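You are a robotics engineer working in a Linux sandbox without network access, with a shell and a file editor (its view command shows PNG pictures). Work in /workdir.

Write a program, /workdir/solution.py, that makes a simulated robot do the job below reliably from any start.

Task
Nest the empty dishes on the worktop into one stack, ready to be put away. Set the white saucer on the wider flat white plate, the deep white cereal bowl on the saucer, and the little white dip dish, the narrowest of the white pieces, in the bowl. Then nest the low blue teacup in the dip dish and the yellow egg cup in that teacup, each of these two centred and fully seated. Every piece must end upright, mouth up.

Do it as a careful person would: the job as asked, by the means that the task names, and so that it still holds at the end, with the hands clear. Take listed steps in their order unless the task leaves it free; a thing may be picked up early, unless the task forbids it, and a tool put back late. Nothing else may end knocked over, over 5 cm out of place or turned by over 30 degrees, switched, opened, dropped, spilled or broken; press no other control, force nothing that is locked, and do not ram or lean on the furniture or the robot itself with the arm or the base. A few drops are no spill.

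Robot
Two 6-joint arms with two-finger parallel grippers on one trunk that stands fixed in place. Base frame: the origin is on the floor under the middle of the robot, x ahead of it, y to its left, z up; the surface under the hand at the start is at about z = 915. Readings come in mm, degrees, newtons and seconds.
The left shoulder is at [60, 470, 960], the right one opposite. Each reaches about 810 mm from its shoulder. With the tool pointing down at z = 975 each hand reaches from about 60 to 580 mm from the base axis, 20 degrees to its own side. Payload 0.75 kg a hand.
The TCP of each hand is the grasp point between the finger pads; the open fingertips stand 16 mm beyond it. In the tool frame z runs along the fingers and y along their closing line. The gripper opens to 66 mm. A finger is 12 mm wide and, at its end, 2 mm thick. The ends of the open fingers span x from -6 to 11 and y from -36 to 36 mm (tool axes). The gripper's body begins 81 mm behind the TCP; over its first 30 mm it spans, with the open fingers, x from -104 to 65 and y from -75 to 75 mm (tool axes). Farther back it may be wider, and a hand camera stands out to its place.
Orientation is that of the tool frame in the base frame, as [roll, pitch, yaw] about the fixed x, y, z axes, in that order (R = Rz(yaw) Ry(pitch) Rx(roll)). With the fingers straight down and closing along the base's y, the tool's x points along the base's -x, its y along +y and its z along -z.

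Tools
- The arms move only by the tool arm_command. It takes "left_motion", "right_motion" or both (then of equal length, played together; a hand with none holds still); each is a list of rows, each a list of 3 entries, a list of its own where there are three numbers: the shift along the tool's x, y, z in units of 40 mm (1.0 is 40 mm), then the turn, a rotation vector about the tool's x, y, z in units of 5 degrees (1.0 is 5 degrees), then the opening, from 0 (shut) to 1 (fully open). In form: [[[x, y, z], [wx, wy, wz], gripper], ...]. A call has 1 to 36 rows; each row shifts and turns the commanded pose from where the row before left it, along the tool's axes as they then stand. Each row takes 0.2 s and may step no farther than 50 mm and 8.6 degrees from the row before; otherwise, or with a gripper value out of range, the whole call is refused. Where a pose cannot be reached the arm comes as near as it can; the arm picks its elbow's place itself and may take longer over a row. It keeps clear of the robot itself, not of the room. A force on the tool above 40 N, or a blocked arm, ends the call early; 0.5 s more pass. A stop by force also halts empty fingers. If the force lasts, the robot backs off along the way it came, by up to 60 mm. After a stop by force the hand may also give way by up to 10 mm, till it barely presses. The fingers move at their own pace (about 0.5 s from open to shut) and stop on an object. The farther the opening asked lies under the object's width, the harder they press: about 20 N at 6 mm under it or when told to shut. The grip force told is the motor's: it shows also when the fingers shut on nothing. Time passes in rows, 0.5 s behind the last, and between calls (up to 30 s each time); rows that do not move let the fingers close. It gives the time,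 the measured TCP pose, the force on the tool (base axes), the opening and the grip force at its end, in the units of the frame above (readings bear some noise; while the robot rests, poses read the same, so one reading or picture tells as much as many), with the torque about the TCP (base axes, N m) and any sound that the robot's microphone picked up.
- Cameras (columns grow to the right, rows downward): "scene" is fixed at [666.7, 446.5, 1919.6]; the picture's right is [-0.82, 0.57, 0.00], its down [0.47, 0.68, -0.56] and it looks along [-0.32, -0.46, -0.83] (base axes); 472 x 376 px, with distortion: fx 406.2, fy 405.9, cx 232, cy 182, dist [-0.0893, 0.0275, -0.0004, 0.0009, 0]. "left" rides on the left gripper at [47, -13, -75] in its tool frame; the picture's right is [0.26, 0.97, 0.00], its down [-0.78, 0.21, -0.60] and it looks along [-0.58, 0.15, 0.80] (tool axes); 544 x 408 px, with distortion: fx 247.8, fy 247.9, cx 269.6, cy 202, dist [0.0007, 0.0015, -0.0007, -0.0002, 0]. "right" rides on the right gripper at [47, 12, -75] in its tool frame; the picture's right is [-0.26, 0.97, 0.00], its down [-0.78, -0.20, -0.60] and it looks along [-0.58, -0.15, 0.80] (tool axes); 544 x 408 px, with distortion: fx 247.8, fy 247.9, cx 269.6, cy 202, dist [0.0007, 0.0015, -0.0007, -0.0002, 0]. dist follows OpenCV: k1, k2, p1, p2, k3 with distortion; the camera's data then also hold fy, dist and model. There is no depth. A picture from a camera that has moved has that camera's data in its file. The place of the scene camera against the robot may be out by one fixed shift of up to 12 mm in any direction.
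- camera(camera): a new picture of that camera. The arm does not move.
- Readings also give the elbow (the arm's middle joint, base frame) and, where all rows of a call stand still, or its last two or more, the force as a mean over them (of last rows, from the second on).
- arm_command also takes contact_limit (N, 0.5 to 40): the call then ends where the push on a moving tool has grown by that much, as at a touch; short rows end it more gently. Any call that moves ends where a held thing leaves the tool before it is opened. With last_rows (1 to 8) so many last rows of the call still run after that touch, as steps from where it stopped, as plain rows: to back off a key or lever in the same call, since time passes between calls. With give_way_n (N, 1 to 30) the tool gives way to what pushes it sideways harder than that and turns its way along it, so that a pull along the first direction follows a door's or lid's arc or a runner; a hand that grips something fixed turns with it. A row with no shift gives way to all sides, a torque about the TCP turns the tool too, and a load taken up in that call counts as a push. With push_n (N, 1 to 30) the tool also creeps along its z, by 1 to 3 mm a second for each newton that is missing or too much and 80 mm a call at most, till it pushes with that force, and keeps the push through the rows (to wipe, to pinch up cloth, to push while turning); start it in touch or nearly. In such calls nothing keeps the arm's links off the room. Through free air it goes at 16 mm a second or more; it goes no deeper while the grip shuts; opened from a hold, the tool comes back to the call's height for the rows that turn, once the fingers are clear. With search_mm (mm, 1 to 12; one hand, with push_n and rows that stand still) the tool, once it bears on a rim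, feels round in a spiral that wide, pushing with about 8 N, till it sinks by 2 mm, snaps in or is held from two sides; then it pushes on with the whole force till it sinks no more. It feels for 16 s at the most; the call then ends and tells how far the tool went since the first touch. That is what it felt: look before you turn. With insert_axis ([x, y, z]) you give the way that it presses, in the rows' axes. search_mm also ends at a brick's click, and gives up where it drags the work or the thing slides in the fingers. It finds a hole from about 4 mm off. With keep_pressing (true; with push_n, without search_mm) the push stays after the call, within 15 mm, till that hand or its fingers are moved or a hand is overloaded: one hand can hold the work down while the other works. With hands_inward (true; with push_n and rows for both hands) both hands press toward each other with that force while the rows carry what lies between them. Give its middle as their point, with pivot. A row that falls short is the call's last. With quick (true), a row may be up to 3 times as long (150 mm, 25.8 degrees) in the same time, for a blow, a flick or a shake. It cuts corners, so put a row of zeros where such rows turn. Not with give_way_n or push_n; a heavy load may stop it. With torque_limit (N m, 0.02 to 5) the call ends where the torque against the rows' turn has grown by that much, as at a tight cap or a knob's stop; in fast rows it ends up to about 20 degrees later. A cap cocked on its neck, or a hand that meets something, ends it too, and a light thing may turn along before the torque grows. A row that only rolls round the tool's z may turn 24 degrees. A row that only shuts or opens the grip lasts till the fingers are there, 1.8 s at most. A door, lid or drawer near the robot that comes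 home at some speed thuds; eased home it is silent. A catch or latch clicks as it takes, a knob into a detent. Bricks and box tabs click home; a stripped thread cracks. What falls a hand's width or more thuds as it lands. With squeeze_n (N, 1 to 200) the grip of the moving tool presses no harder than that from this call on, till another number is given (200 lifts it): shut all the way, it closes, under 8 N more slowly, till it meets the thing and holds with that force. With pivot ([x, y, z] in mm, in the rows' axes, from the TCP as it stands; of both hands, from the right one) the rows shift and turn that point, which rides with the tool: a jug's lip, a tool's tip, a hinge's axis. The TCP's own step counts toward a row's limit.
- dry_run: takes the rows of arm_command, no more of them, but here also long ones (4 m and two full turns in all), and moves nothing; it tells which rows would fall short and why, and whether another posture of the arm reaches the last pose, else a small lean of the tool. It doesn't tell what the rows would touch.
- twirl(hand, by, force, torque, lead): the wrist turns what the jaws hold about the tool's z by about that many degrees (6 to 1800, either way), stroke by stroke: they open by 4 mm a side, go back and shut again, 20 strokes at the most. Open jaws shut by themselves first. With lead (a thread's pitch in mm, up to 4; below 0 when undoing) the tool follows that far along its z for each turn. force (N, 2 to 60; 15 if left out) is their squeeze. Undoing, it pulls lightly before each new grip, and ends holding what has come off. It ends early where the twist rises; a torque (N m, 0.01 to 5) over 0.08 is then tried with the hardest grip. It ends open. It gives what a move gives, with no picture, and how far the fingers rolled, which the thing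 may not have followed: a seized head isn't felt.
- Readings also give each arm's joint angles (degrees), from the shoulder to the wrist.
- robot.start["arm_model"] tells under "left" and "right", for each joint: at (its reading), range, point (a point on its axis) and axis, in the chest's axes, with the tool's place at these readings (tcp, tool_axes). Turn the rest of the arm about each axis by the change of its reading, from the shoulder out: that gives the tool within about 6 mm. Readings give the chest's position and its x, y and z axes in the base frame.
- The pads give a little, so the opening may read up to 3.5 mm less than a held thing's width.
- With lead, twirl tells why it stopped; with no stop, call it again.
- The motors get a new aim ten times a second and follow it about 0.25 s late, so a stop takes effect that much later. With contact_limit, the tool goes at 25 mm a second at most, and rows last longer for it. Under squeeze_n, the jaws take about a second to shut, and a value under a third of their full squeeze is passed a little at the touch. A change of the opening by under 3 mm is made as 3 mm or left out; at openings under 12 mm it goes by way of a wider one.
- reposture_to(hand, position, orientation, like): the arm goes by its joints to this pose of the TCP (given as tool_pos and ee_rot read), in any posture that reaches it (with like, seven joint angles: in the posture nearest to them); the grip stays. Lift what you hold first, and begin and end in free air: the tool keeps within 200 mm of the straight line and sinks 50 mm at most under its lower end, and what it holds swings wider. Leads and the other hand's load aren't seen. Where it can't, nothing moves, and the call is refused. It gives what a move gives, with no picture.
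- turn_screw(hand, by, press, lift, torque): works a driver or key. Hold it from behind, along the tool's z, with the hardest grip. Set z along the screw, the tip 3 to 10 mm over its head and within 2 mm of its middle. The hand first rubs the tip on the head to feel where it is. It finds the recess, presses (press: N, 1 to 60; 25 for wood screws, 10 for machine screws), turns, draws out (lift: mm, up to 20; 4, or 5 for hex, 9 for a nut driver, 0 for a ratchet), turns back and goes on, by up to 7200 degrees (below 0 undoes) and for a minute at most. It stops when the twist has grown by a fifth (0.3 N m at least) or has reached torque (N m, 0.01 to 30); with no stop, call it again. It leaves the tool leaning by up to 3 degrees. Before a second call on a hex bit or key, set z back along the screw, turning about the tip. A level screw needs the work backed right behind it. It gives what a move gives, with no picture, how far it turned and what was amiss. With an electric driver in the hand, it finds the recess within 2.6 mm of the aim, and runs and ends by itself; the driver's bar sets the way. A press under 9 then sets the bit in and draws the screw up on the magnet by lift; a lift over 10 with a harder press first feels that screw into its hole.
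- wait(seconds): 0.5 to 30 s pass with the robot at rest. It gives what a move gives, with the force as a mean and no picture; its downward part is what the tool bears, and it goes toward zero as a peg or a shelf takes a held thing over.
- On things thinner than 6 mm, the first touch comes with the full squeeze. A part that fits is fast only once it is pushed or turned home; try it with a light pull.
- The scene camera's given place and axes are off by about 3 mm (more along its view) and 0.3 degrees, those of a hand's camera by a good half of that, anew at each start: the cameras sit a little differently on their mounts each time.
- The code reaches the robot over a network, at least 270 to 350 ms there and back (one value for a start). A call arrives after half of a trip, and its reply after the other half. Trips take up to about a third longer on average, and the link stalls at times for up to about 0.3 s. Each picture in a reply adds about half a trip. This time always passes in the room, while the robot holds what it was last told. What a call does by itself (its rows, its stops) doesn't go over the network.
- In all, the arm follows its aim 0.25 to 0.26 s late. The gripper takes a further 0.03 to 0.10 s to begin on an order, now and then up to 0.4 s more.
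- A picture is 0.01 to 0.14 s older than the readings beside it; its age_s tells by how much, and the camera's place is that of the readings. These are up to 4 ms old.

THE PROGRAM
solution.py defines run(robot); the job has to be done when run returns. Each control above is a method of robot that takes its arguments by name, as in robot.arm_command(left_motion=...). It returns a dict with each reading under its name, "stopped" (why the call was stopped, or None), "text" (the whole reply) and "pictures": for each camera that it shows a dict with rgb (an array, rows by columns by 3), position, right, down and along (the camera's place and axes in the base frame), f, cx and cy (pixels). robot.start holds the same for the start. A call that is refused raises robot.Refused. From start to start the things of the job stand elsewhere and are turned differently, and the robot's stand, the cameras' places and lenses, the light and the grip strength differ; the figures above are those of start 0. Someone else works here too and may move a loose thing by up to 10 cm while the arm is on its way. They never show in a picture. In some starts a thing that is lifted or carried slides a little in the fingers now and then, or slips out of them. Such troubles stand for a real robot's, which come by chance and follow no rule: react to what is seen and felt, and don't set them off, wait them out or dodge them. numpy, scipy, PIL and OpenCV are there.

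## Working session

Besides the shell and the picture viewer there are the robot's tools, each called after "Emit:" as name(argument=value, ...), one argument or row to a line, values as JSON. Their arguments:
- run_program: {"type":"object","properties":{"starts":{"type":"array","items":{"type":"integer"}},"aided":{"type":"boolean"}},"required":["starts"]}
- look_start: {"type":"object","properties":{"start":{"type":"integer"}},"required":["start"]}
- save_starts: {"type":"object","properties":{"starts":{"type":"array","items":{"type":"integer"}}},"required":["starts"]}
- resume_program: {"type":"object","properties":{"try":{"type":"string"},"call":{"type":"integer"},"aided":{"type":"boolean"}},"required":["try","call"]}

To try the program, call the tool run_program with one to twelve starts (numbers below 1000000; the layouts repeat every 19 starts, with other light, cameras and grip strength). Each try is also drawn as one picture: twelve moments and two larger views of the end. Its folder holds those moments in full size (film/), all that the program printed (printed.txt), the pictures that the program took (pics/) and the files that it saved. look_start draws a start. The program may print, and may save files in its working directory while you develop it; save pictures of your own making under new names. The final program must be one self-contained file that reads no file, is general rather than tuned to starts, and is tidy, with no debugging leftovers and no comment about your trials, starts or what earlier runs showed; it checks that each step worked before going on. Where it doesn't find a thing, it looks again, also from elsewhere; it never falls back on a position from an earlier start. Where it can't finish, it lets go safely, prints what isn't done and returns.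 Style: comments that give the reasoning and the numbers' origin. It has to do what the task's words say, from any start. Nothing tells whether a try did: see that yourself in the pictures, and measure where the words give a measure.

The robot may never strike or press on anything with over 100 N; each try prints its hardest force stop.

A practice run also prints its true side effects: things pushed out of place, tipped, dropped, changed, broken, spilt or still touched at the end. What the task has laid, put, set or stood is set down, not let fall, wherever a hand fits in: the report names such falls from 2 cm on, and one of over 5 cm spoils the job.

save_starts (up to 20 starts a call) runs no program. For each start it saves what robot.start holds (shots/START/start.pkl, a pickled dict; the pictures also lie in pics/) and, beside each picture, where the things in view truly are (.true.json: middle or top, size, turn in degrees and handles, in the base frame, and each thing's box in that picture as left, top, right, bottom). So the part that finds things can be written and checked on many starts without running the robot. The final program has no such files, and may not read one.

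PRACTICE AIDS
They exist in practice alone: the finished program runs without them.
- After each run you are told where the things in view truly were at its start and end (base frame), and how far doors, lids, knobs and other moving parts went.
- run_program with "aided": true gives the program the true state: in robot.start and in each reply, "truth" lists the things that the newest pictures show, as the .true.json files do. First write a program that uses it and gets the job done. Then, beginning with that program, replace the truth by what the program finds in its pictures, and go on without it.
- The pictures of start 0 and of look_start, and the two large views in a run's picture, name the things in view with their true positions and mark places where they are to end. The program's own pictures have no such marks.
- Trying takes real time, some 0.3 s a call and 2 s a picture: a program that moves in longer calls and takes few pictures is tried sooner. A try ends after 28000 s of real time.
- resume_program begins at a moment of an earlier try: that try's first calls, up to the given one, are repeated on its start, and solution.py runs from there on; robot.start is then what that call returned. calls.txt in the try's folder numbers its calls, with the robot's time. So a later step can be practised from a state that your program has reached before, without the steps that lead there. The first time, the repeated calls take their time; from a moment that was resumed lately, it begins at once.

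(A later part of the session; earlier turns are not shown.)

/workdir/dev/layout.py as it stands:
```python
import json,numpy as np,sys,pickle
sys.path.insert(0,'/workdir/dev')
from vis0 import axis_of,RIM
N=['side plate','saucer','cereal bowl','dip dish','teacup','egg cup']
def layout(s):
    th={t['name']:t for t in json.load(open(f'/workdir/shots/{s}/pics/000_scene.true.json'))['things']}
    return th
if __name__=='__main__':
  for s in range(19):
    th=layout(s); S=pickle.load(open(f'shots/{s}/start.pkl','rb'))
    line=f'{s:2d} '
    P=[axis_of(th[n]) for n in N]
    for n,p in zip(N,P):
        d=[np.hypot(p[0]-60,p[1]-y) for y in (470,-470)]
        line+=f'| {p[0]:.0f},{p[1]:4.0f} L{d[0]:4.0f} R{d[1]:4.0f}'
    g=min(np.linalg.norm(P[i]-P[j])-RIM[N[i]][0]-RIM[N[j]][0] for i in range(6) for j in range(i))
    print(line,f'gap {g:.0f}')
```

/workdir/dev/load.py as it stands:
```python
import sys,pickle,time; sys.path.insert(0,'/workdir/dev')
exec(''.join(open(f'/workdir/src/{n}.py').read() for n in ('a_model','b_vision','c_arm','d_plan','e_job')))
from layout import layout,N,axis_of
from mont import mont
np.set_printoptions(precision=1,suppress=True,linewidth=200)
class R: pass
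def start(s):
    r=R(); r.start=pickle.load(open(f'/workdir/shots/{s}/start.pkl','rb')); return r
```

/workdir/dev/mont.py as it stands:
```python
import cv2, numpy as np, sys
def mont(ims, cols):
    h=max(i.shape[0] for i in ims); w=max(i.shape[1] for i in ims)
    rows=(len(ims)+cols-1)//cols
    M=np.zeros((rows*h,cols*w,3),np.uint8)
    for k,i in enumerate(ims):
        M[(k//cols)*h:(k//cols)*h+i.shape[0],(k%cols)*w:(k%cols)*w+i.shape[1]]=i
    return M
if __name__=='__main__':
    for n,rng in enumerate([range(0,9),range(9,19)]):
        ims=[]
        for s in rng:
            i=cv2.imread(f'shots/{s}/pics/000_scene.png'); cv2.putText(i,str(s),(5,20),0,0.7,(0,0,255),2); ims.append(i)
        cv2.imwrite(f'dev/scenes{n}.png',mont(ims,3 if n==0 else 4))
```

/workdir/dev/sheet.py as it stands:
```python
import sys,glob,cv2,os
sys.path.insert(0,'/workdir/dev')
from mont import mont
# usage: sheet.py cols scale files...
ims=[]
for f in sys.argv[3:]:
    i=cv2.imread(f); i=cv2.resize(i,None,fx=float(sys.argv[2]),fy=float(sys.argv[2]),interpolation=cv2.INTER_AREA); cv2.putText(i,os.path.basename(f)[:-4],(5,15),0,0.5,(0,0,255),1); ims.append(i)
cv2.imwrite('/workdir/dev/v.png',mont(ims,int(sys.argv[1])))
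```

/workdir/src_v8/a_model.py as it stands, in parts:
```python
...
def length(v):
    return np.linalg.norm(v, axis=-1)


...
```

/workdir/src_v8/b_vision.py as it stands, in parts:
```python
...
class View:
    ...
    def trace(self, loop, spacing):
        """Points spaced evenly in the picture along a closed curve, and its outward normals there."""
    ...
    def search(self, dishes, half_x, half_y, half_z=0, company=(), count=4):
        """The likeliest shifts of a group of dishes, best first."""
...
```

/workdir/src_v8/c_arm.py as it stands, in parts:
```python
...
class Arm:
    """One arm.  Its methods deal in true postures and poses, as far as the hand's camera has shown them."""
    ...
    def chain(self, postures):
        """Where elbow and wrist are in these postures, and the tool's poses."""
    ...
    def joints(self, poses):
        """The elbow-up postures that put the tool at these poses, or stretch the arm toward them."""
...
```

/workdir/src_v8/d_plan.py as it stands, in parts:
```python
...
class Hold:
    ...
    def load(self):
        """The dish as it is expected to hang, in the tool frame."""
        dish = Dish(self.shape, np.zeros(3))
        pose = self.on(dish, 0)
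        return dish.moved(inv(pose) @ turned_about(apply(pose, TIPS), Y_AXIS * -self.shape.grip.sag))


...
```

```bash
cd /workdir; sed -E 's/ +/ /g; s/\. / /g; s/\.\]/]/g' runs/031_start127/trace.txt | cut -c1-190 | head -110
```

```text
 13 exam egg 1.11/1.0 t0.0 est[546.2 33.7] true[537 47 946]t0
 15 exam tea 1.00/0.8 t0.0 est[505.6 242.3] true[509.9 260.2 946 ]t0
 17 exam sau 1.10/1.0 t0.0 est[265.5 273.6] true[273 283 925]t0
 20 exam bow 1.10/1.0 t0.0 est[ 343.9 -205.7] true[ 346 -208 949]t0
 22 exam dip 0.96/1.0 t0.0 est[ 550.5 -149.6] true[ 547 -148 930]t0
 25 exam pla 0.95/0.9 t0.0 est[333.6 48.8] true[352 55 925]t0
STACK | [352 55 925]t0
PLAN 27 saucer left pitch 0 side 1 bearings 100 100 cost 0.8 None handle 170
 29 pick sau 0.68/0.9 t0.0 est[271.8 271.3] true[273 283 925]t0
 31 pick sau 0.87/0.6 t0.0 est[276 278.2] true[273 283 925]t0
 35 shut w 5.7 [274 280 926]t2
 36 lifted w 1.9 [274 284 961]t21
 40 exam sau 1.00/0.5 0.93/0.9 t20.4 rel[-5.1 0.1 53.5] err[-0.1 1.1 -3.5] T22
 42 exam sau 0.98/0.6 0.85/0.9 t23.9 rel[ 0.4 -1.4 53.5] err[ 5.4 0.6 -3.5] T22
 42 BOTH sau 0.96/0.5 0.89/0.9 t22.2 rel[-4.7 -1.9 58 ] err[0.3 0.1 1 ] T22
 45 watch sau 0.89/0.6 0.86/0.9 t21.7 rel[-2.2 6.9 39.9] err[-0.2 -0.1 0.9] T22
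 49 watch sau 0.85/0.7 0.95/0.9 t22.3 rel[-1.8 6.7 21.3] err[ 0.2 -0.3 1.3] T21
 51 seat w 4.3 pla[352 55 925]t0 sau[353 54 932]t2
 53 open w 13.8 pla[352 55 927]t2 sau[354 55 933]t2
 54 out pla[354 57 925]t0 sau[355 57 931]t0
 57 exam sau 0.90/0.9 1.11/1.0 t2.5 rel[1.6 0.2 9.3] err[0.6 0.2 3.3] T0
 60 exam sau 0.82/0.8 1.06/0.9 t0.9 rel[ 0.6 -0.5 8 ] err[-0.4 -0.5 2 ] T0
 60 BOTH sau 0.83/0.9 1.04/0.9 t0.9 rel[ 0.6 -0.8 8.7] err[-0.4 -0.8 2.7] T0
STACK 0.45 | [354 57 925]t0 [355 57 931]t0
PLAN 62 bowl right pitch 0 side -1 bearings 240 250 cost 0.6 None handle 170
 64 pick bow 1.15/0.6 t0.0 est[ 340.5 -212.2] true[ 346 -208 949]t0
 66 pick bow 1.15/0.5 t0.0 est[ 342.5 -211.4] true[ 346 -208 949]t0
 72 shut w 9.7 [ 343 -204 949]t1
 73 lifted w 3.8 [ 341 -208 954]t9
 77 exam bow 0.65/0.4 0.00/0.0 0.53/1.0 t5.9 rel[-1.8 26.6 64.6] err[ 28.2 115.6 42.6] T20
 79 exam bow 0.96/0.5 0.18/0.2 0.50/0.8 t1.6 rel[-41.9 25.3 73.2] err[-11.9 113.3 51.2] T20
 81 exam bow 0.21/0.7 0.62/0.6 1.04/0.8 t16.9 rel[-21.5 -55.5 65.2] err[ 8.5 32.5 43.2] T20
## 81 Setback: the bowl does not show over the stack
 92 seat w 3.8 pla[354 58 925]t0 sau[370 139 942]t21 bow[ 349 -193 961]t27
 94 open w 32.1 pla[354 58 925]t0 sau[370 139 942]t21 bow[ 353 -185 957]t16
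 95 out pla[354 58 925]t0 sau[370 139 942]t21 bow[ 349 -191 949]t0
 97 exam bow 1.13/1.0 t0.0 est[ 343.9 -193 ] true[ 349 -191 949]t0
 100 exam sau 0.66/0.7 0.26/1.0 t0.0 rel[ 13.3 -15.1 6.1] err[ -2.7 -96.1 -10.9] T21
 100 exam sau 0.66/0.7 0.26/1.0 t0.0 rel[ 13.3 -15.1 6.1] err[ -2.7 -96.1 -10.9] T21
 103 exam sau 0.72/0.9 0.09/1.0 t0.0 rel[-10.2 -5.4 6 ] err[-26.2 -86.4 -11 ] T21
 103 exam sau 0.72/0.9 0.09/1.0 t0.0 rel[-10.2 -5.4 6 ] err[-26.2 -86.4 -11 ] T21
 111 exam sau 0.87/0.8 0.09/1.0 t0.2 rel[ 2.1 -1.6 6.1] err[-13.9 -82.6 -10.9] T21
 111 exam sau 0.77/0.8 0.15/1.0 t0.2 rel[13.8 -6.8 6.1] err[ -2.2 -87.8 -10.9] T21
 114 exam sau 0.39/1.0 0.49/1.0 t0.1 rel[-12.7 -4.4 5.9] err[-28.7 -85.4 -11.1] T21
 116 exam sau 0.36/0.7 0.39/1.0 t0.2 rel[8 2.8 6 ] err[ -8 -78.2 -11 ] T21
 118 exam sau 0.26/0.9 0.37/1.0 t0.2 rel[-0.5 1.5 6.1] err[-16.5 -79.5 -10.9] T21
 121 exam sau 0.71/0.9 0.08/1.0 t0.0 rel[ 1.2 -1.8 6 ] err[-14.8 -82.8 -11 ] T21
 123 exam sau 0.48/0.8 0.55/1.0 t0.3 rel[ 0.7 -0.9 6 ] err[-15.3 -81.9 -11 ] T21
 125 exam sau 0.57/0.8 0.53/1.0 t0.2 rel[12.9 1.9 6 ] err[ -3.1 -79.1 -11 ] T21
 127 exam sau 0.42/0.8 0.63/1.0 t0.5 rel[ 1.8 -0.4 6.1] err[-14.2 -81.4 -10.9] T21
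## 128 Stopped: the saucer is nowhere to be seen.
## 128 Not in the stack: bowl, dip dish, teacup, egg cup
calls 128 real 887 cpu 20
```

```bash
cd /workdir; sed -E 's/ +/ /g; s/\. / /g; s/\.\]/]/g' runs/031_start132/trace.txt | cut -c1-190 | awk '/STACK/{n++} n>=5' | head -90
```

```text
STACK 0.06 0.57 0.39 0.27 | [373 362 925]t0 [373 361 931]t0 [379 364 961]t0 [381 360 950]t0 [376 361 976]t4
 190 glance30 tea 0.57 0.44/0.5 est[380.2 359.5] true[376 361 976]t4
 190 glance140 tea 0.23 0.00/1.0 est[264.4 436 ] true[376 361 976]t4
PLAN 190 egg cup left pitch -36 side 1 bearings 70 70 cost 1.4 None handle 0
 192 pick egg 1.09/1.0 t0.0 est[633.6 272.5] true[634 278 946]t0
 194 pick egg 0.05/1.0 t0.0 est[638.7 278.8] true[680 327 946]t0
## 194 Setback: the egg cup is not where it was
 195 seat w 66.1 dip[381 360 950]t0 tea[376 361 976]t4 egg[680 327 946]t0
 199 open w 66.1 dip[381 360 950]t0 tea[376 361 976]t4 egg[680 327 946]t0
 201 out dip[381 360 950]t0 tea[376 361 976]t4 egg[680 327 946]t0
 203 exam egg 1.14/0.8 t0.0 est[690.3 322.2] true[680 327 946]t0
STACK 0.06 0.57 0.39 0.27 | [373 362 925]t0 [373 361 931]t0 [379 364 961]t0 [381 360 950]t0 [376 361 976]t4
 205 glance30 tea 0.59 0.40/0.4 est[381.2 360.5] true[376 361 976]t4
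 205 glance140 tea 0.24 0.00/1.0 est[264.3 447 ] true[376 361 976]t4
PLAN 205 egg cup left pitch -36 side -1 bearings 260 260 cost 2.5 None handle 0
 207 pick egg 1.03/0.9 t0.0 est[681.2 322 ] true[680 327 946]t0
 210 pick egg 1.16/0.7 t0.0 est[680.3 324.2] true[680 327 946]t0
 !! 211 stopped in row 4 (left hand): the force on the tool passed its limit at 41 N (the readings are from after the stop); the commanded pose is now the measured one 66.1 66.1
## 211 Setback: stopped in row 4 (left hand): the force on the tool passed its limit at 41 N (the readings are from after the stop); the commanded pose is now the measured one
 212 seat w 66.1 dip[381 360 950]t0 tea[376 361 976]t4 egg[681 327 946]t0
 216 open w 66.1 dip[381 360 950]t0 tea[376 361 976]t4 egg[681 327 946]t0
 217 out dip[381 360 950]t0 tea[376 361 976]t4 egg[681 327 946]t0
 219 exam egg 1.08/0.9 t0.0 est[689.3 323 ] true[681 327 946]t0
STACK 0.06 0.57 0.39 0.27 | [373 362 925]t0 [373 361 931]t0 [379 364 961]t0 [381 360 950]t0 [376 361 976]t4
 221 glance30 tea 0.54 0.39/0.6 est[380.8 359.5] true[376 361 976]t4
 221 glance140 tea 0.24 0.00/1.0 est[264.3 445.9] true[376 361 976]t4
PLAN 221 egg cup left pitch -36 side 1 bearings 80 80 cost 3.9 None handle 0
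 223 pick egg 1.08/0.9 t0.0 est[682.1 320.6] true[681 327 946]t0
 225 pick egg 1.12/0.7 t0.0 est[681.2 322.5] true[681 327 946]t0
 !! 226 stopped in row 3 (left hand): the force on the tool passed its limit at 40 N (the readings are from after the stop); the commanded pose is now the measured one 66.1 66.1
## 226 Setback: stopped in row 3 (left hand): the force on the tool passed its limit at 40 N (the readings are from after the stop); the commanded pose is now the measured one
 227 seat w 66.1 dip[381 360 950]t0 tea[376 361 976]t4 egg[681 327 946]t0
 231 open w 66.1 dip[381 360 950]t0 tea[376 361 976]t4 egg[681 327 946]t0
 232 out dip[381 360 950]t0 tea[376 361 976]t4 egg[681 327 946]t0
 234 exam egg 1.06/0.9 t0.0 est[688.8 324.4] true[681 327 946]t0
STACK 0.06 0.57 0.39 0.27 | [373 362 925]t0 [373 361 931]t0 [379 364 961]t0 [381 360 950]t0 [376 361 976]t4
 236 glance30 tea 0.59 0.41/0.4 est[380.8 359.9] true[376 361 976]t4
 236 glance140 tea 0.24 0.00/1.0 est[267.6 227.4] true[376 361 976]t4
PLAN 236 egg cup left pitch -36 side -1 bearings 260 260 cost 3.9 None handle 0
 238 pick egg 1.09/0.9 t0.0 est[682.9 320.5] true[681 327 946]t0
 241 pick egg 1.14/0.7 t0.0 est[681.8 322.4] true[681 327 946]t0
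 !! 242 stopped in row 3 (left hand): the force on the tool passed its limit at 40 N (the readings are from after the stop); the commanded pose is now the measured one 65.8 66.1
## 242 Setback: stopped in row 3 (left hand): the force on the tool passed its limit at 40 N (the readings are from after the stop); the commanded pose is now the measured one
 243 seat w 65.8 dip[381 360 950]t0 tea[376 361 976]t4 egg[681 327 946]t0
 247 open w 66.1 dip[381 360 950]t0 tea[376 361 976]t4 egg[681 327 946]t0
 248 out dip[381 360 950]t0 tea[376 361 976]t4 egg[681 327 946]t0
 250 exam egg 1.04/0.9 t0.0 est[690.4 324.7] true[681 327 946]t0
STACK 0.06 0.57 0.39 0.27 | [373 362 925]t0 [373 361 931]t0 [379 364 961]t0 [381 360 950]t0 [376 361 976]t4
PLAN 252 egg cup left pitch 36 side -1 bearings 100 130 cost 4.8 None handle 0
 255 pick egg 0.94/0.8 t0.0 est[676.2 320.2] true[681 327 946]t0
 257 pick egg 0.30/0.7 t0.0 est[679.5 322.9] true[681 327 946]t0
## 257 Setback: the egg cup is not where it was
 258 seat w 66.1 dip[381 360 950]t0 tea[376 361 976]t4 egg[681 327 946]t0
 262 open w 66.1 dip[381 360 950]t0 tea[376 361 976]t4 egg[681 327 946]t0
 264 out dip[381 360 950]t0 tea[376 361 976]t4 egg[681 327 946]t0
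 267 exam egg 1.05/0.9 t0.0 est[689.4 320.7] true[681 327 946]t0
STACK 0.06 0.57 0.39 0.27 | [373 362 925]t0 [373 361 931]t0 [379 364 961]t0 [381 360 950]t0 [376 361 976]t4
 269 glance30 tea 0.57 0.41/0.3 est[381 360.3] true[376 361 976]t4
 269 glance140 tea 0.23 0.00/1.0 est[267 226.5] true[376 361 976]t4
PLAN 269 egg cup left pitch 36 side 1 bearings 280 310 cost 4.7 None handle 0
 272 pick egg 0.96/0.8 t0.0 est[677.1 319.7] true[681 327 946]t0
 274 pick egg 0.21/0.7 t0.0 est[679.2 322 ] true[681 327 946]t0
## 274 Setback: the egg cup is not where it was
 275 seat w 66.1 dip[381 360 950]t0 tea[376 361 976]t4 egg[681 327 946]t0
 279 open w 66.1 dip[381 360 950]t0 tea[376 361 976]t4 egg[681 327 946]t0
 281 out dip[381 360 950]t0 tea[376 361 976]t4 egg[681 327 946]t0
 284 exam egg 1.06/0.9 t0.0 est[688.6 320 ] true[681 327 946]t0
STACK 0.06 0.57 0.39 0.27 | [373 362 925]t0 [373 361 931]t0 [379 364 961]t0 [381 360 950]t0 [376 361 976]t4
 286 glance30 tea 0.58 0.40/0.4 est[380.4 359.8] true[376 361 976]t4
 286 glance140 tea 0.24 0.00/1.0 est[264.3 446.7] true[376 361 976]t4
PLAN 286 egg cup left pitch -36 side 1 bearings 80 80 cost 5.4 None handle 0
 288 pick egg 1.06/0.9 t0.0 est[682.2 319.7] true[681 327 946]t0
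 290 pick egg 1.13/0.7 t0.0 est[680.6 321.1] true[681 327 946]t0
 !! 291 stopped in row 3 (left hand): the force on the tool passed its limit at 40 N (the readings are from after the stop); the commanded pose is now the measured one 66.1 66.1
## 291 Setback: stopped in row 3 (left hand): the force on the tool passed its limit at 40 N (the readings are from after the stop); the commanded pose is now the measured one
 292 seat w 66.1 dip[381 360 950]t0 tea[376 361 976]t4 egg[681 327 946]t0
 296 open w 66.1 dip[381 360 950]t0 tea[376 361 976]t4 egg[681 327 946]t0
 297 out dip[381 360 950]t0 tea[376 361 976]t4 egg[681 327 946]t0
 299 exam egg 1.07/0.9 t0.0 est[691 321.1] true[681 327 946]t0
STACK 0.06 0.57 0.39 0.27 | [373 362 925]t0 [373 361 931]t0 [379 364 961]t0 [381 360 950]t0 [376 361 976]t4
 301 glance30 tea 0.60 0.39/0.3 est[381.1 360.1] true[376 361 976]t4
 301 glance140 tea 0.23 0.00/1.0 est[267.3 227.1] true[376 361 976]t4
PLAN 301 egg cup left pitch -36 side -1 bearings 260 260 cost 5.6 None handle 0
 303 pick egg 1.06/0.9 t0.0 est[681.6 319.4] true[681 327 946]t0
 305 pick egg 1.14/0.7 t0.0 est[681.3 320.5] true[681 327 946]t0
 !! 306 stopped in row 3 (left hand): the force on the tool passed its limit at 40 N (the readings are from after the stop); the commanded pose is now the measured one 65.8 66.1
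## 306 Setback: stopped in row 3 (left hand): the force on the tool passed its limit at 40 N (the readings are from after the stop); the commanded pose is now the measured one
 307 seat w 65.8 dip[381 360 950]t0 tea[376 361 976]t4 egg[681 327 946]t0
 311 open w 66.1 dip[381 360 950]t0 tea[376 361 976]t4 egg[681 327 946]t0
 312 out dip[381 360 950]t0 tea[376 361 976]t4 egg[681 327 946]t0
```

```bash
cd /workdir/dev; ls ../runs/031_start127/ ../runs/031_start127/pics | head -80 | tr '\n' ' '; python3 sheet.py 3 1.0 ../runs/031_start127/fit077_bow.jpg ../runs/031_start127/fit079_bow.jpg ../runs/031_start127/fit081_bow.jpg ../runs/031_start127/fit100_sau.jpg ../runs/031_start127/fit103_sau.jpg ../runs/031_start127/fit064_bow.jpg; python3 - <<'EOF'
import pickle,numpy as np
np.set_printoptions(precision=1,suppress=True,linewidth=200)
log,P=pickle.load(open('/workdir/runs/031_start127/log.pkl','rb'))
for e in log:
    if 60<=e['n']<=82:
        t=e['truth']; print(e['n'],e['tag'],[(f['name'],f['foot'].round(),round(f['match'],2),round(f['seen'],2)) for f in e['found']],'|',{k:(t[k]['centre'],t[k].get('tilt')) for k in('saucer','side plate','cereal bowl')})
J=pickle.load(open('/workdir/runs/031_start127/joints.pkl','rb'))
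for j in J:
    if 60<=j['n']<=92: print(j['n'],j['side'],j['fn'],j['q'],j['dp'],j['F'],j['load'],j['rows'])
EOF
```

```text
../runs/031_start127/: calls.txt film film.png fit013_egg.jpg fit015_tea.jpg fit017_sau.jpg fit020_bow.jpg fit022_dip.jpg fit025_pla.jpg fit029_sau.jpg fit031_sau.jpg fit040_sau.jpg fit042_sau.jpg fit045_sau.jpg fit049_sau.jpg fit057_sau.jpg fit060_sau.jpg fit064_bow.jpg fit066_bow.jpg fit077_bow.jpg fit079_bow.jpg fit081_bow.jpg fit097_bow.jpg fit100_sau.jpg fit103_sau.jpg fit111_sau.jpg fit114_sau.jpg fit116_sau.jpg fit118_sau.jpg fit121_sau.jpg fit123_sau.jpg fit125_sau.jpg fit127_sau.jpg joints.pkl log.pkl pics printed.txt solution.py trace.txt  ../runs/031_start127/pics: 000_left.json 000_left.png 000_right.json 000_right.png 000_scene.json 000_scene.png 009_scene.json 009_scene.png 014_scene.json 014_scene.png 019_left.json 019_left.png 021_left.json 021_left.png 024_left.json 024_left.png 028_right.json 028_right.png 030_right.json 030_right.png 034_left.json 034_left.png 037_scene.json 037_scene.png 039_left.json 039_left.png 042_left.json 042_left.png 050_scene.json 050_scene.png 054_right.json 054_right.png 057_right.json 057_right.png 061_right.json 061_right.png 065_right.json 065_right.png 60 exam [('plate', array([347.,  50., 915.]), np.float64(0.82), np.float64(0.83)), ('saucer', array([347.,  50., 923.]), np.float64(1.06), np.float64(0.89))] | {'saucer': ([355.0, 57.0, 931.0], 0), 'side plate': ([354.0, 57.0, 925.0], 0), 'cereal bowl': ([346.0, -208.0, 949.0], 0)}
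60 BOTH [('plate', array([347.,  50., 915.]), np.float64(0.83), np.float64(0.85)), ('saucer', array([347.,  50., 924.]), np.float64(1.04), np.float64(0.94))] | {'saucer': ([355.0, 57.0, 931.0], 0), 'side plate': ([354.0, 57.0, 925.0], 0), 'cereal bowl': ([346.0, -208.0, 949.0], 0)}
62 glance [('plate', array([352.,  56., 915.]), np.float64(0.83), np.float64(0.95)), ('saucer', array([353.,  55., 921.]), np.float64(1.07), np.float64(1.0))] | {'saucer': ([355.0, 57.0, 931.0], 0), 'side plate': ([354.0, 57.0, 925.0], 0), 'cereal bowl': ([346.0, -208.0, 949.0], 0)}
62 glance [('bowl', array([ 347., -209.,  915.]), np.float64(0.91), np.float64(1.0))] | {'saucer': ([355.0, 57.0, 931.0], 0), 'side plate': ([354.0, 57.0, 925.0], 0), 'cereal bowl': ([346.0, -208.0, 949.0], 0)}
62 glance [('dip dish', array([ 550., -163.,  915.]), np.float64(0.85), np.float64(1.0))] | {'saucer': ([355.0, 57.0, 931.0], 0), 'side plate': ([354.0, 57.0, 925.0], 0), 'cereal bowl': ([346.0, -208.0, 949.0], 0)}
62 glance [('teacup', array([505., 245., 915.]), np.float64(0.98), np.float64(1.0))] | {'saucer': ([355.0, 57.0, 931.0], 0), 'side plate': ([354.0, 57.0, 925.0], 0), 'cereal bowl': ([346.0, -208.0, 949.0], 0)}
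62 glance [('egg cup', array([538.,  24., 915.]), np.float64(0.97), np.float64(1.0))] | {'saucer': ([355.0, 57.0, 931.0], 0), 'side plate': ([354.0, 57.0, 925.0], 0), 'cereal bowl': ([346.0, -208.0, 949.0], 0)}
64 pick [('bowl', array([ 347., -209.,  915.]), np.float64(1.15), np.float64(0.61))] | {'saucer': ([355.0, 57.0, 931.0], 0), 'side plate': ([354.0, 57.0, 925.0], 0), 'cereal bowl': ([346.0, -208.0, 949.0], 0)}
66 pick [('bowl', array([ 343., -209.,  915.]), np.float64(1.15), np.float64(0.54))] | {'saucer': ([355.0, 57.0, 931.0], 0), 'side plate': ([354.0, 57.0, 925.0], 0), 'cereal bowl': ([346.0, -208.0, 949.0], 0)}
74 glance [('plate', array([352.,  56., 915.]), np.float64(0.85), np.float64(1.0)), ('saucer', array([353.,  55., 921.]), np.float64(1.07), np.float64(1.0))] | {'saucer': ([355.0, 57.0, 931.0], 0), 'side plate': ([354.0, 57.0, 925.0], 0), 'cereal bowl': ([341.0, -207.0, 955.0], 9)}
74 glance [('dip dish', array([ 550., -163.,  915.]), np.float64(0.87), np.float64(1.0))] | {'saucer': ([355.0, 57.0, 931.0], 0), 'side plate': ([354.0, 57.0, 925.0], 0), 'cereal bowl': ([341.0, -207.0, 955.0], 9)}
74 glance [('teacup', array([505., 245., 915.]), np.float64(0.97), np.float64(1.0))] | {'saucer': ([355.0, 57.0, 931.0], 0), 'side plate': ([354.0, 57.0, 925.0], 0), 'cereal bowl': ([341.0, -207.0, 955.0], 9)}
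74 glance [('egg cup', array([538.,  24., 915.]), np.float64(0.97), np.float64(1.0))] | {'saucer': ([355.0, 57.0, 931.0], 0), 'side plate': ([354.0, 57.0, 925.0], 0), 'cereal bowl': ([341.0, -207.0, 955.0], 9)}
77 exam [('plate', array([352.,  56., 915.]), np.float64(0.65), np.float64(0.41)), ('saucer', array([352.,  55., 921.]), np.float64(0.0), np.float64(0.0)), ('bowl', array([352.,  78., 962.]), np.float64(0.53), np.float64(0.97))] | {'saucer': ([371.0, 141.0, 943.0], 24), 'side plate': ([354.0, 57.0, 925.0], 0), 'cereal bowl': ([341.0, 52.0, 965.0], 20)}
79 exam [('plate', array([352.,  56., 915.]), np.float64(0.96), np.float64(0.53)), ('saucer', array([352.,  55., 921.]), np.float64(0.18), np.float64(0.24)), ('bowl', array([309.,  80., 970.]), np.float64(0.5), np.float64(0.82))] | {'saucer': ([371.0, 141.0, 943.0], 24), 'side plate': ([354.0, 57.0, 925.0], 0), 'cereal bowl': ([341.0, 53.0, 965.0], 20)}
81 exam [('plate', array([352.,  56., 915.]), np.float64(0.21), np.float64(0.72)), ('saucer', array([353.,  56., 921.]), np.float64(0.62), np.float64(0.61)), ('bowl', array([327.,  -9., 964.]), np.float64(1.04), np.float64(0.82))] | {'saucer': ([371.0, 141.0, 943.0], 24), 'side plate': ([354.0, 58.0, 925.0], 0), 'cereal bowl': ([341.0, 53.0, 965.0], 20)}
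61 right park [ -0.2 -27.8  93.2   1.2 113.1  -0.4] [ 4.9 -1.6  0.8] [9.9, 1.1, 10.1] None 17
63 right travel [ 32.4 -23.4 109.4   8.4  77.9  61.7] [-0.5 -0.1 -3.3] [1.3, -1.2, 6.8] None 20
65 right reach [ 33.8 -21.  120.7   9.9  63.7  60.8] [-0.6  1.6 -1.3] [0.7, -0.9, 7.1] None 9
67 right reach [ 32.4 -18.8 121.1  10.3  61.3  59.4] [-0.1  1.6  0.5] [-0.2, 0.6, 6.1] None 2
68 right reach [ 33.5 -16.4 123.8  10.5  55.8  59.5] [-0.1 -0.8 -0.6] [1.9, -0.8, 6.0] None 4
69 right reach [ 33.4 -15.1 124.6  11.   53.9  58.8] [-1.4 -1.   1.1] [0.0, 0.9, 7.1] None 2
70 right reach [ 33.5 -15.1 124.7  10.8  54.7  59.6] [1.4 0.3 2. ] [9.5, 7.4, -0.4] None 1
71 right reach [ 33.5 -15.5 124.8  10.5  54.2  59.8] [-0.   0.7  0.9] [8.4, 5.7, 0.3] None 1
73 right reach [ 33.5 -17.3 120.    9.5  60.6  61.1] [-0.5  0.1 -1.6] [-0.6, -0.8, -11.2] bowl 7
75 right travel [58.2 23.3 64.7  5.1 74.6 77.7] [0.8 0.2 5.1] [-11.5, -19.7, -11.0] bowl 34
76 left travel [-26.7  -0.5  80.2 -44.9  95.2 -25.2] [-2.9 -2.8  1.1] [-3.5, 2.5, -0.7] None 16
78 left travel [-80.4  -2.7  72.   10.6  89.3 -72.7] [0.9 1.7 2.2] [1.9, -0.2, -6.1] None 19
80 left travel [  -8.9   12.8   55.9  -62.9   97.4 -108.8] [-1.1 -0.7  2.9] [-9.5, 1.2, -4.9] None 24
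85 left park [ -0.2 -26.3  93.6   0.9 112.5   4.4] [-1.4  2.   1.9] [10.7, -2.0, 9.0] None 35
88 right travel [ 34.  -15.4 119.5   9.7  60.2  60.6] [ 0.5 -2.1  6.5] [12.6, 6.9, 1.0] bowl 34
89 right reach [ 33.2 -16.  121.9  10.4  57.2  59.9] [-0.7  0.9 -6. ] [3.0, 2.1, 14.8] bowl 2
90 right reach [ 33.2 -16.  122.1  10.1  56.7  59.7] [-1.3  1.5 -4.7] [-1.0, -7.1, 20.4] bowl 1
91 right reach [ 33.7 -14.7 122.4  10.   56.6  60.3] [ 0.7 -0.3  3.8] [-0.5, -4.7, 13.7] bowl 1
92 right reach [ 33.3 -14.2 124.1  10.9  54.4  58.9] [1.  0.8 2.7] [-0.7, -0.2, 10.5] bowl 3
```

View /workdir/dev/v.png

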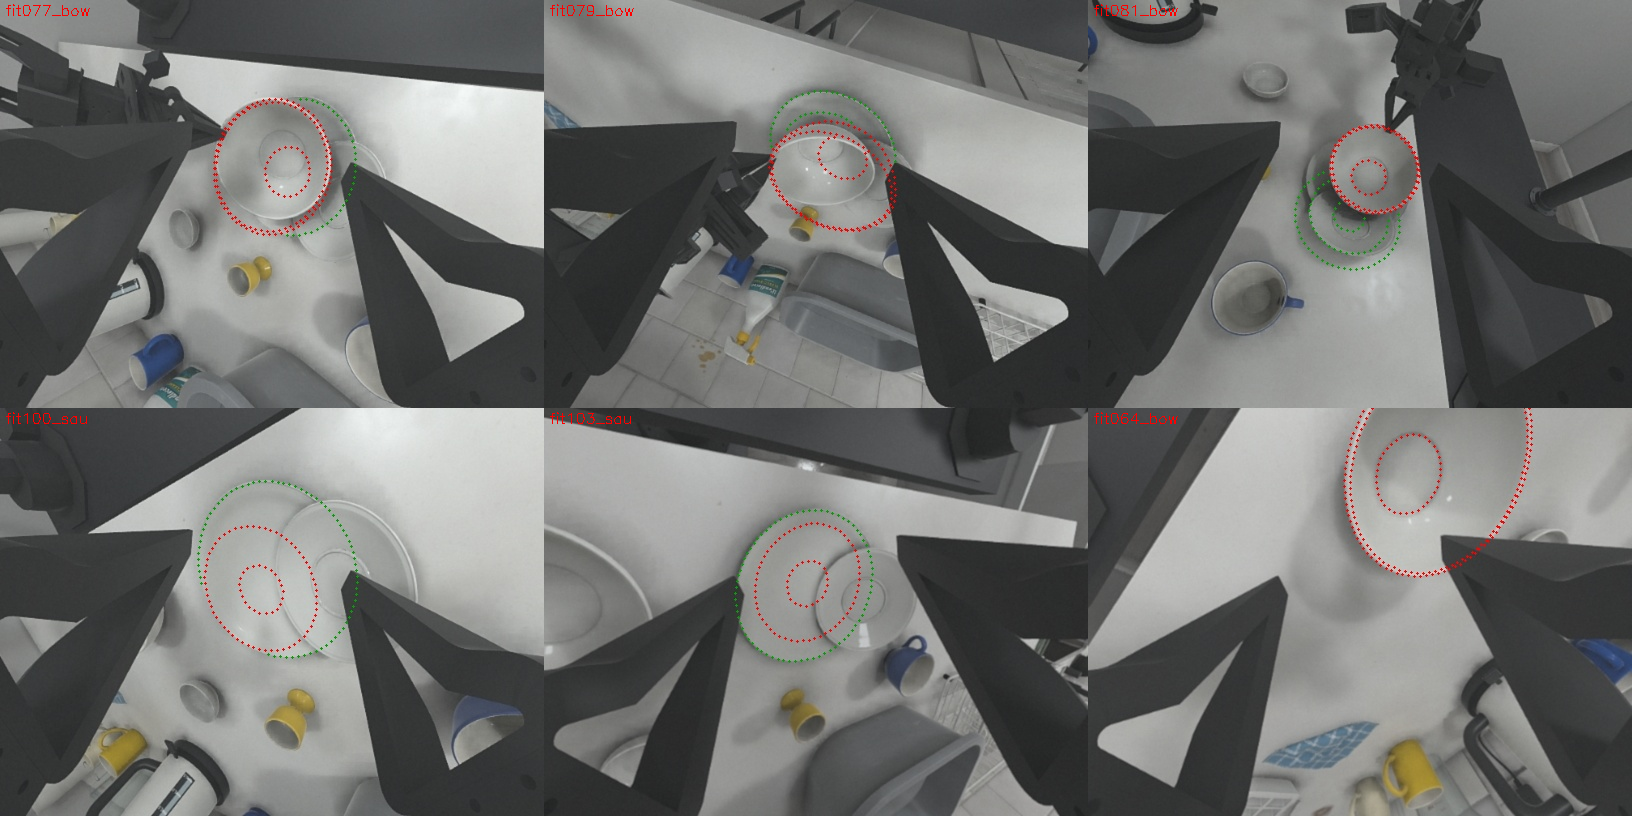

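```bash
cd /workdir/dev; cat > tslide.py <<'EOF'
import glob,re,numpy as np
from collections import defaultdict
D=defaultdict(list)
for f in sorted(glob.glob('../runs/0[12][0-9]_start*/trace.txt')+glob.glob('../runs/03*_start*/trace.txt')):
    name=f.split('/')[2]
    if name<'016': continue
    sh=None
    for l in open(f):
        if l.startswith('PLAN'):
            m=re.match(r'PLAN \d+ (.*?) (left|right) pitch (\S+) side (\S+)',l); sh=m and m.groups()
        m=re.search(r'(\d+) shut w (\S+) \[(.*)\]t(\d+)',l)
        if m: shut=(float(m[2]),np.array(m[3].split(),float),int(m[4]))
        m=re.search(r'(\d+) lifted w (\S+) \[(.*)\]t(\d+)',l)
        if m and sh: D[sh[0]].append((name,int(m[1]),sh[2],shut[0],float(m[2]),np.array(m[3].split(),float)[2]-shut[1][2],int(m[4]),shut[2]))
for k,v in D.items():
    a=np.array([x[3:7] for x in v]); print(k,len(v),'shut w, lifted w, rise, tilt: p5',np.percentile(a,5,axis=0),'p50',np.median(a,0),'p95',np.percentile(a,95,axis=0))
    med=np.median(a,0)
    for x in v:
        if (x[5]<med[2]-12 or abs(x[6]-med[3])>9) and x[7]<30: print('   ',x)
EOF
python3 tslide.py; grep -h -A12 "PLAN.*bowl" ../runs/028_start127/trace.txt ../runs/028_start119/trace.txt | sed -E 's/ +/ /g; s/\. / /g; s/\.\]/]/g' | cut -c1-150 | head -50
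```

```text
saucer 72 shut w, lifted w, rise, tilt: p5 [ 3.155  1.255 36.    18.   ] p50 [ 4.3   1.75 56.   20.  ] p95 [  5.7    2.3  106.45  21.  ]
    ('016_start46', 34, '0', 2.0, 0.7, np.float64(37.0), 21, 6)
    ('016_start47', 34, '0', 3.9, 1.6, np.float64(42.0), 20, 3)
    ('016_start56', 43, '0', 3.6, 1.4, np.float64(41.0), 20, 4)
    ('017_start65', 34, '0', 3.1, 1.3, np.float64(36.0), 20, 4)
    ('017_start66', 33, '0', 4.5, 2.0, np.float64(43.0), 20, 3)
    ('017_start73', 33, '0', 3.9, 1.8, np.float64(41.0), 21, 4)
    ('020_start84', 32, '0', 3.6, 1.7, np.float64(40.0), 19, 3)
    ('022_start108', 33, '0', 4.6, 2.3, np.float64(41.0), 21, 4)
    ('022_start110', 56, '0', 4.2, 1.7, np.float64(39.0), 20, 3)
    ('022_start111', 34, '0', 3.6, 1.5, np.float64(42.0), 20, 5)
    ('022_start112', 33, '0', 4.8, 1.8, np.float64(42.0), 20, 2)
    ('022_start113', 41, '0', 3.7, 1.0, np.float64(35.0), 21, 3)
    ('022_start116', 32, '0', 5.8, 2.2, np.float64(38.0), 20, 2)
    ('028_start113', 35, '0', 4.3, 1.4, np.float64(36.0), 20, 2)
    ('028_start119', 38, '0', 5.5, 2.0, np.float64(37.0), 20, 2)
    ('028_start122', 37, '0', 4.4, 1.9, np.float64(38.0), 20, 3)
    ('028_start127', 37, '0', 5.9, 2.4, np.float64(38.0), 21, 2)
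    ('031_start119', 38, '0', 5.5, 2.0, np.float64(38.0), 21, 2)
    ('031_start122', 36, '0', 5.2, 1.9, np.float64(35.0), 20, 2)
    ('031_start127', 36, '0', 5.7, 1.9, np.float64(35.0), 21, 2)
    ('031_start128', 59, '0', 4.7, 2.1, np.float64(121.0), 9, 4)
    ('031_start129', 39, '0', 4.7, 1.9, np.float64(38.0), 20, 3)
    ('031_start130', 36, '0', 4.0, 2.0, np.float64(40.0), 21, 4)
    ('031_start132', 33, '0', 4.1, 1.7, np.float64(37.0), 20, 3)
    ('031_start84', 35, '0', 3.6, 1.3, np.float64(37.0), 19, 3)
bowl 72 shut w, lifted w, rise, tilt: p5 [ 3.54  3.32 16.4   0.  ] p50 [ 9.85  9.8  26.    1.  ] p95 [11.   11.   41.8   6.45]
    ('017_start65', 82, '0', 9.9, 3.9, np.float64(12.0), 1, 1)
    ('017_start68', 112, '-12', 10.2, 3.7, np.float64(9.0), 7, 1)
    ('022_start108', 66, '0', 11.0, 16.3, np.float64(8.0), 16, 0)
    ('031_start127', 73, '0', 9.7, 3.8, np.float64(5.0), 9, 1)
dip dish 76 shut w, lifted w, rise, tilt: p5 [ 4.275  2.075 23.75   8.   ] p50 [ 8.45  7.25 29.   11.  ] p95 [10.775  8.7   79.25  16.25 ]
    ('016_start41', 161, '-24', 15.0, 9.1, np.float64(91.0), 24, 10)
teacup 93 shut w, lifted w, rise, tilt: p5 [ 2.7   2.42 22.    0.  ] p50 [ 3.8  3.8 32.   2. ] p95 [ 5.72  5.3  94.6   6.4 ]
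    ('022_start113', 240, '-24', 3.8, 3.6, np.float64(17.0), 3, 2)
    ('028_start124', 151, '-36', 3.7, 3.7, np.float64(13.0), 5, 6)
    ('031_start133', 167, '-36', 4.9, 2.7, np.float64(13.0), 7, 2)
egg cup 100 shut w, lifted w, rise, tilt: p5 [44.295 44.295 25.     0.   ] p50 [45.2 45.2 28.   1. ] p95 [46.61  46.805 84.     4.   ]
    ('028_start122', 250, '-36', 45.1, 47.4, np.float64(43.0), 12, 0)
PLAN 67 bowl right pitch -24 side -1 bearings 280 280 cost 0.9 None handle 170
 69 pick bow 1.12/0.5 t0.0 est[ 337.6 -207.8] true[ 346 -208 949]t0
 71 pick bow 1.02/0.4 t0.0 est[ 340.3 -206.6] true[ 346 -208 949]t0
 77 shut w 10.5 [ 345 -203 949]t0
 78 lifted w 10.3 [ 345 -203 973]t1
 83 exam bow 0.00/0.0 0.00/0.0 0.74/0.9 t4.3 rel[-42.7 49.1 72.1] err[-42.7 49.1 -4.9] T0
 86 exam bow 0.15/0.6 0.18/0.5 1.21/0.7 t1.0 rel[-39.1 48.4 71.1] err[-39.1 48.4 -4.9] T0
 86 BOTH bow 0.16/0.3 0.18/0.3 1.16/0.8 t1.1 rel[-39.2 46.8 69.6] err[-39.2 46.8 -6.4] T0
 89 watch bow 0.22/0.7 0.20/0.5 1.04/0.8 t0.5 rel[ 0.8 -0.8 55 ] err[-39.2 46.2 -6 ] T1
 89 watch bow 0.22/0.7 0.20/0.5 1.05/0.8 t0.5 rel[ 1.1 -0.3 55.7] err[-38.9 46.7 -5.3] T1
 93 watch bow 0.24/0.6 0.20/0.4 1.07/0.8 t0.8 rel[ 0.9 1.2 38.5] err[-38.1 46.2 -6.5] T1
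 94 seat w 10.3 pla[351 80 925]t0 sau[352 91 936]t9 bow[390 47 970]t2
 96 open w 32.1 pla[351 80 925]t0 sau[353 89 940]t19 bow[391 46 964]t3
--
PLAN 65 bowl right pitch -24 side -1 bearings 290 290 cost 1.0 None handle 330
 67 pick bow 1.16/0.5 t0.0 est[ 358 -141.1] true[ 363 -138 949]t0
 69 pick bow 1.00/0.4 t0.0 est[ 354.4 -140.2] true[ 363 -138 949]t0
 73 shut w 9.5 [ 363 -136 951]t3
 75 lifted w 9.5 [ 363 -136 982]t3
 79 exam bow 0.00/0.0 0.00/0.0 1.16/0.9 t3.4 rel[-54.6 50 65 ] err[-61.6 47 -6 ] T2
 81 exam bow 0.12/0.5 0.10/0.5 1.21/0.8 t0.9 rel[-53.7 52.5 65.7] err[-60.7 48.5 -5.3] T2
 81 BOTH bow 0.12/0.3 0.09/0.3 1.18/0.8 t1.6 rel[-53.8 53 64.8] err[-60.8 49 -6.2] T2
 84 watch bow 0.15/0.6 0.17/0.3 1.06/0.8 t0.8 rel[ 0.3 0.2 52.1] err[-60.7 50.2 -6.9] T1
 84 watch bow 0.16/0.6 0.18/0.3 1.06/0.8 t1.2 rel[ 0.2 -0.3 51 ] err[-60.8 49.7 -8 ] T1
 88 watch bow 0.17/0.6 0.19/0.3 1.08/0.8 t0.9 rel[ 0.9 2.6 39.7] err[-60.1 50.6 -5.3] T1
 89 seat w 3.5 pla[305 108 925]t0 sau[309 109 936]t9 bow[370 61 970]t1
 91 open w 31.8 pla[305 108 925]t0 sau[311 108 939]t15 bow[366 64 967]t8
--
PLAN 100 bowl left pitch 0 side 1 bearings 90 90 cost 0.4 None handle 330
 102 pick bow 0.14/0.3 0.19/0.3 1.12/0.7 t8.6 rel[-0.8 -4.6 28 ] err[-55.8 39.4 -0 ] T8
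 104 pick bow 0.12/0.3 0.17/0.2 0.98/0.5 t8.6 rel[-0.9 -4.7 28 ] err[-55.9 39.3 -0 ] T8
 110 shut w 9.8 [362 65 966]t9
 112 lifted w 9.8 [ 361 67 1019]t9
 113 glance30 sau 0.43 0.42/0.8 est[344 96] true[308 110 931]t0
 113 glance140 sau 0.74 0.78/1.0 est[305.3 121.1] true[308 110 931]t0
## 113 Setback: the stack has been shifted
 119 seat w 9.8 pla[305 108 926]t1 sau[311 108 938]t13 bow[359 59 967]t3
 121 open w 31.8 pla[305 108 925]t0 sau[311 107 939]t16 bow[356 60 966]t7
 122 out pla[305 108 925]t0 sau[311 107 939]t16 bow[356 60 966]t7
 124 exam bow 0.31/0.4 0.05/0.2 1.23/0.6 t7.6 rel[ 58.5 -64.3 23.7] err[ 13.5 -17.3 -3.3] T7
 126 exam bow 0.32/0.4 0.07/0.2 1.22/0.6 t8.6 rel[ 59.1 -64.8 22.9] err[ 14.1 -17.8 -4.1] T7
--
PLAN 135 bowl left pitch -12 side 1 bearings 80 80 cost 0.3 None handle 330
 137 pick bow 0.92/0.3 0.07/0.1 0.56/0.4 t8.4 rel[ 59.9 -64.9 22.9] err[ 14.9 -17.9 -4.1] T7
 139 pick bow 0.89/0.2 0.07/0.1 0.56/0.3 t8.4 rel[ 60.7 -64.2 23 ] err[ 15.7 -17.2 -4 ] T7
 143 shut w 8.5 [364 57 964]t2
 145 lifted w 8.5 [ 364 57 1019]t2
 149 exam bow 0.98/0.6 1.01/0.6 0.90/0.9 t5.7 rel[-15.9 24.9 83 ] err[ 3.1 0.9 -5 ] T8
 151 exam bow 0.90/0.5 1.00/0.6 1.14/0.7 t8.1 rel[-18.7 23.9 87.4] err[ 1.3 -0.1 -1.6] T8
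 151 BOTH bow 0.93/0.5 1.03/0.6 1.05/0.8 t8.2 rel[-18.8 23.3 88.3] err[ 1.2 -0.7 -0.7] T8
```

```bash
cd /workdir/dev; R=../runs/031_start132; python3 sheet.py 3 1.0 $R/fit203_egg.jpg $R/fit207_egg.jpg $R/fit210_egg.jpg $R/fit255_egg.jpg $R/fit257_egg.jpg $R/fit274_egg.jpg; python3 - <<'EOF'
from load import *
r=start(0); A={s:Arm(r,s) for s in('left','right')}
J=pickle.load(open('/workdir/runs/031_start132/joints.pkl','rb'))
for j in J:
    if 204<=j['n']<=226 or 252<=j['n']<=258:
        a=A[j['side']]; e,w,P=a.chain(j['q']+j['offsets']); print(j['n'],j['side'],j['fn'],j['q'],'F',j['F'],round(length(np.array(j['F']))),'wrist',round(length(w-a.shoulder)),'tcp',P[:3,3],'z',P[:3,2].round(2))
EOF
```

```text
204 left park [ -0.7 -27.8  92.5   2.9 115.7  -1.3] F [8.8, -1.7, 9.5] 13 wrist 458 tcp [ 244.1  470.2 1179.4] z [ 0. -0. -1.]
206 left travel [-15.8  21.   69.9   6.6  55.3  -8.1] F [-26.8, 7.2, -3.5] 28 wrist 527 tcp [ 618.7  332.1 1048.6] z [ 0.6 -0.1 -0.8]
208 left reach [-16.7  26.   69.3   6.3  48.1  -6.9] F [-30.5, 1.5, 4.3] 31 wrist 528 tcp [ 643.4  315.1 1016.7] z [ 0.6 -0.1 -0.8]
209 left reach [-16.3  27.2  69.9   5.7  47.2  -6.2] F [1.4, -7.0, 9.8] 12 wrist 527 tcp [ 645.5  317.5 1001.4] z [ 0.6 -0.1 -0.8]
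217 left reach [-16.6  30.9  57.4   5.4  59.2  -7.6] F [-24.8, 4.8, -10.3] 27 wrist 556 tcp [ 652.8  311.7 1027.6] z [ 0.5 -0.1 -0.8]
218 left travel [ -1.5  15.5  68.7 -29.4  77.6 -20.4] F [22.5, -1.1, 6.2] 23 wrist 530 tcp [ 555.7  361.2 1102.5] z [ 0.3 -0.5 -0.8]
220 left park [ -1.1 -27.8  92.4   2.4 115.2  -1.9] F [9.2, -1.8, 10.2] 14 wrist 458 tcp [ 245.1  467.4 1180.2] z [ 0. -0. -1.]
222 left travel [-14.9  20.4  70.7   6.1  54.7  -5.8] F [-19.4, 6.0, -6.4] 21 wrist 525 tcp [ 618.1  339.9 1049.7] z [ 0.6 -0.1 -0.8]
224 left reach [-15.5  27.3  68.8   6.9  49.2  -7.3] F [-21.8, 5.5, -5.1] 23 wrist 530 tcp [ 647.   328.1 1003.2] z [ 0.6 -0.1 -0.8]
254 left travel [-21.7  29.5  55.   22.3  66.3 145.3] F [-5.2, 2.5, 0.7] 6 wrist 562 tcp [ 638.2  312.9 1059.1] z [ 0.6  0.1 -0.8]
256 left reach [-20.4  32.4  57.5  23.   59.1 143.7] F [0.4, -0.5, 5.4] 5 wrist 556 tcp [ 658.6  319.9 1014. ] z [ 0.6  0.1 -0.8]
```

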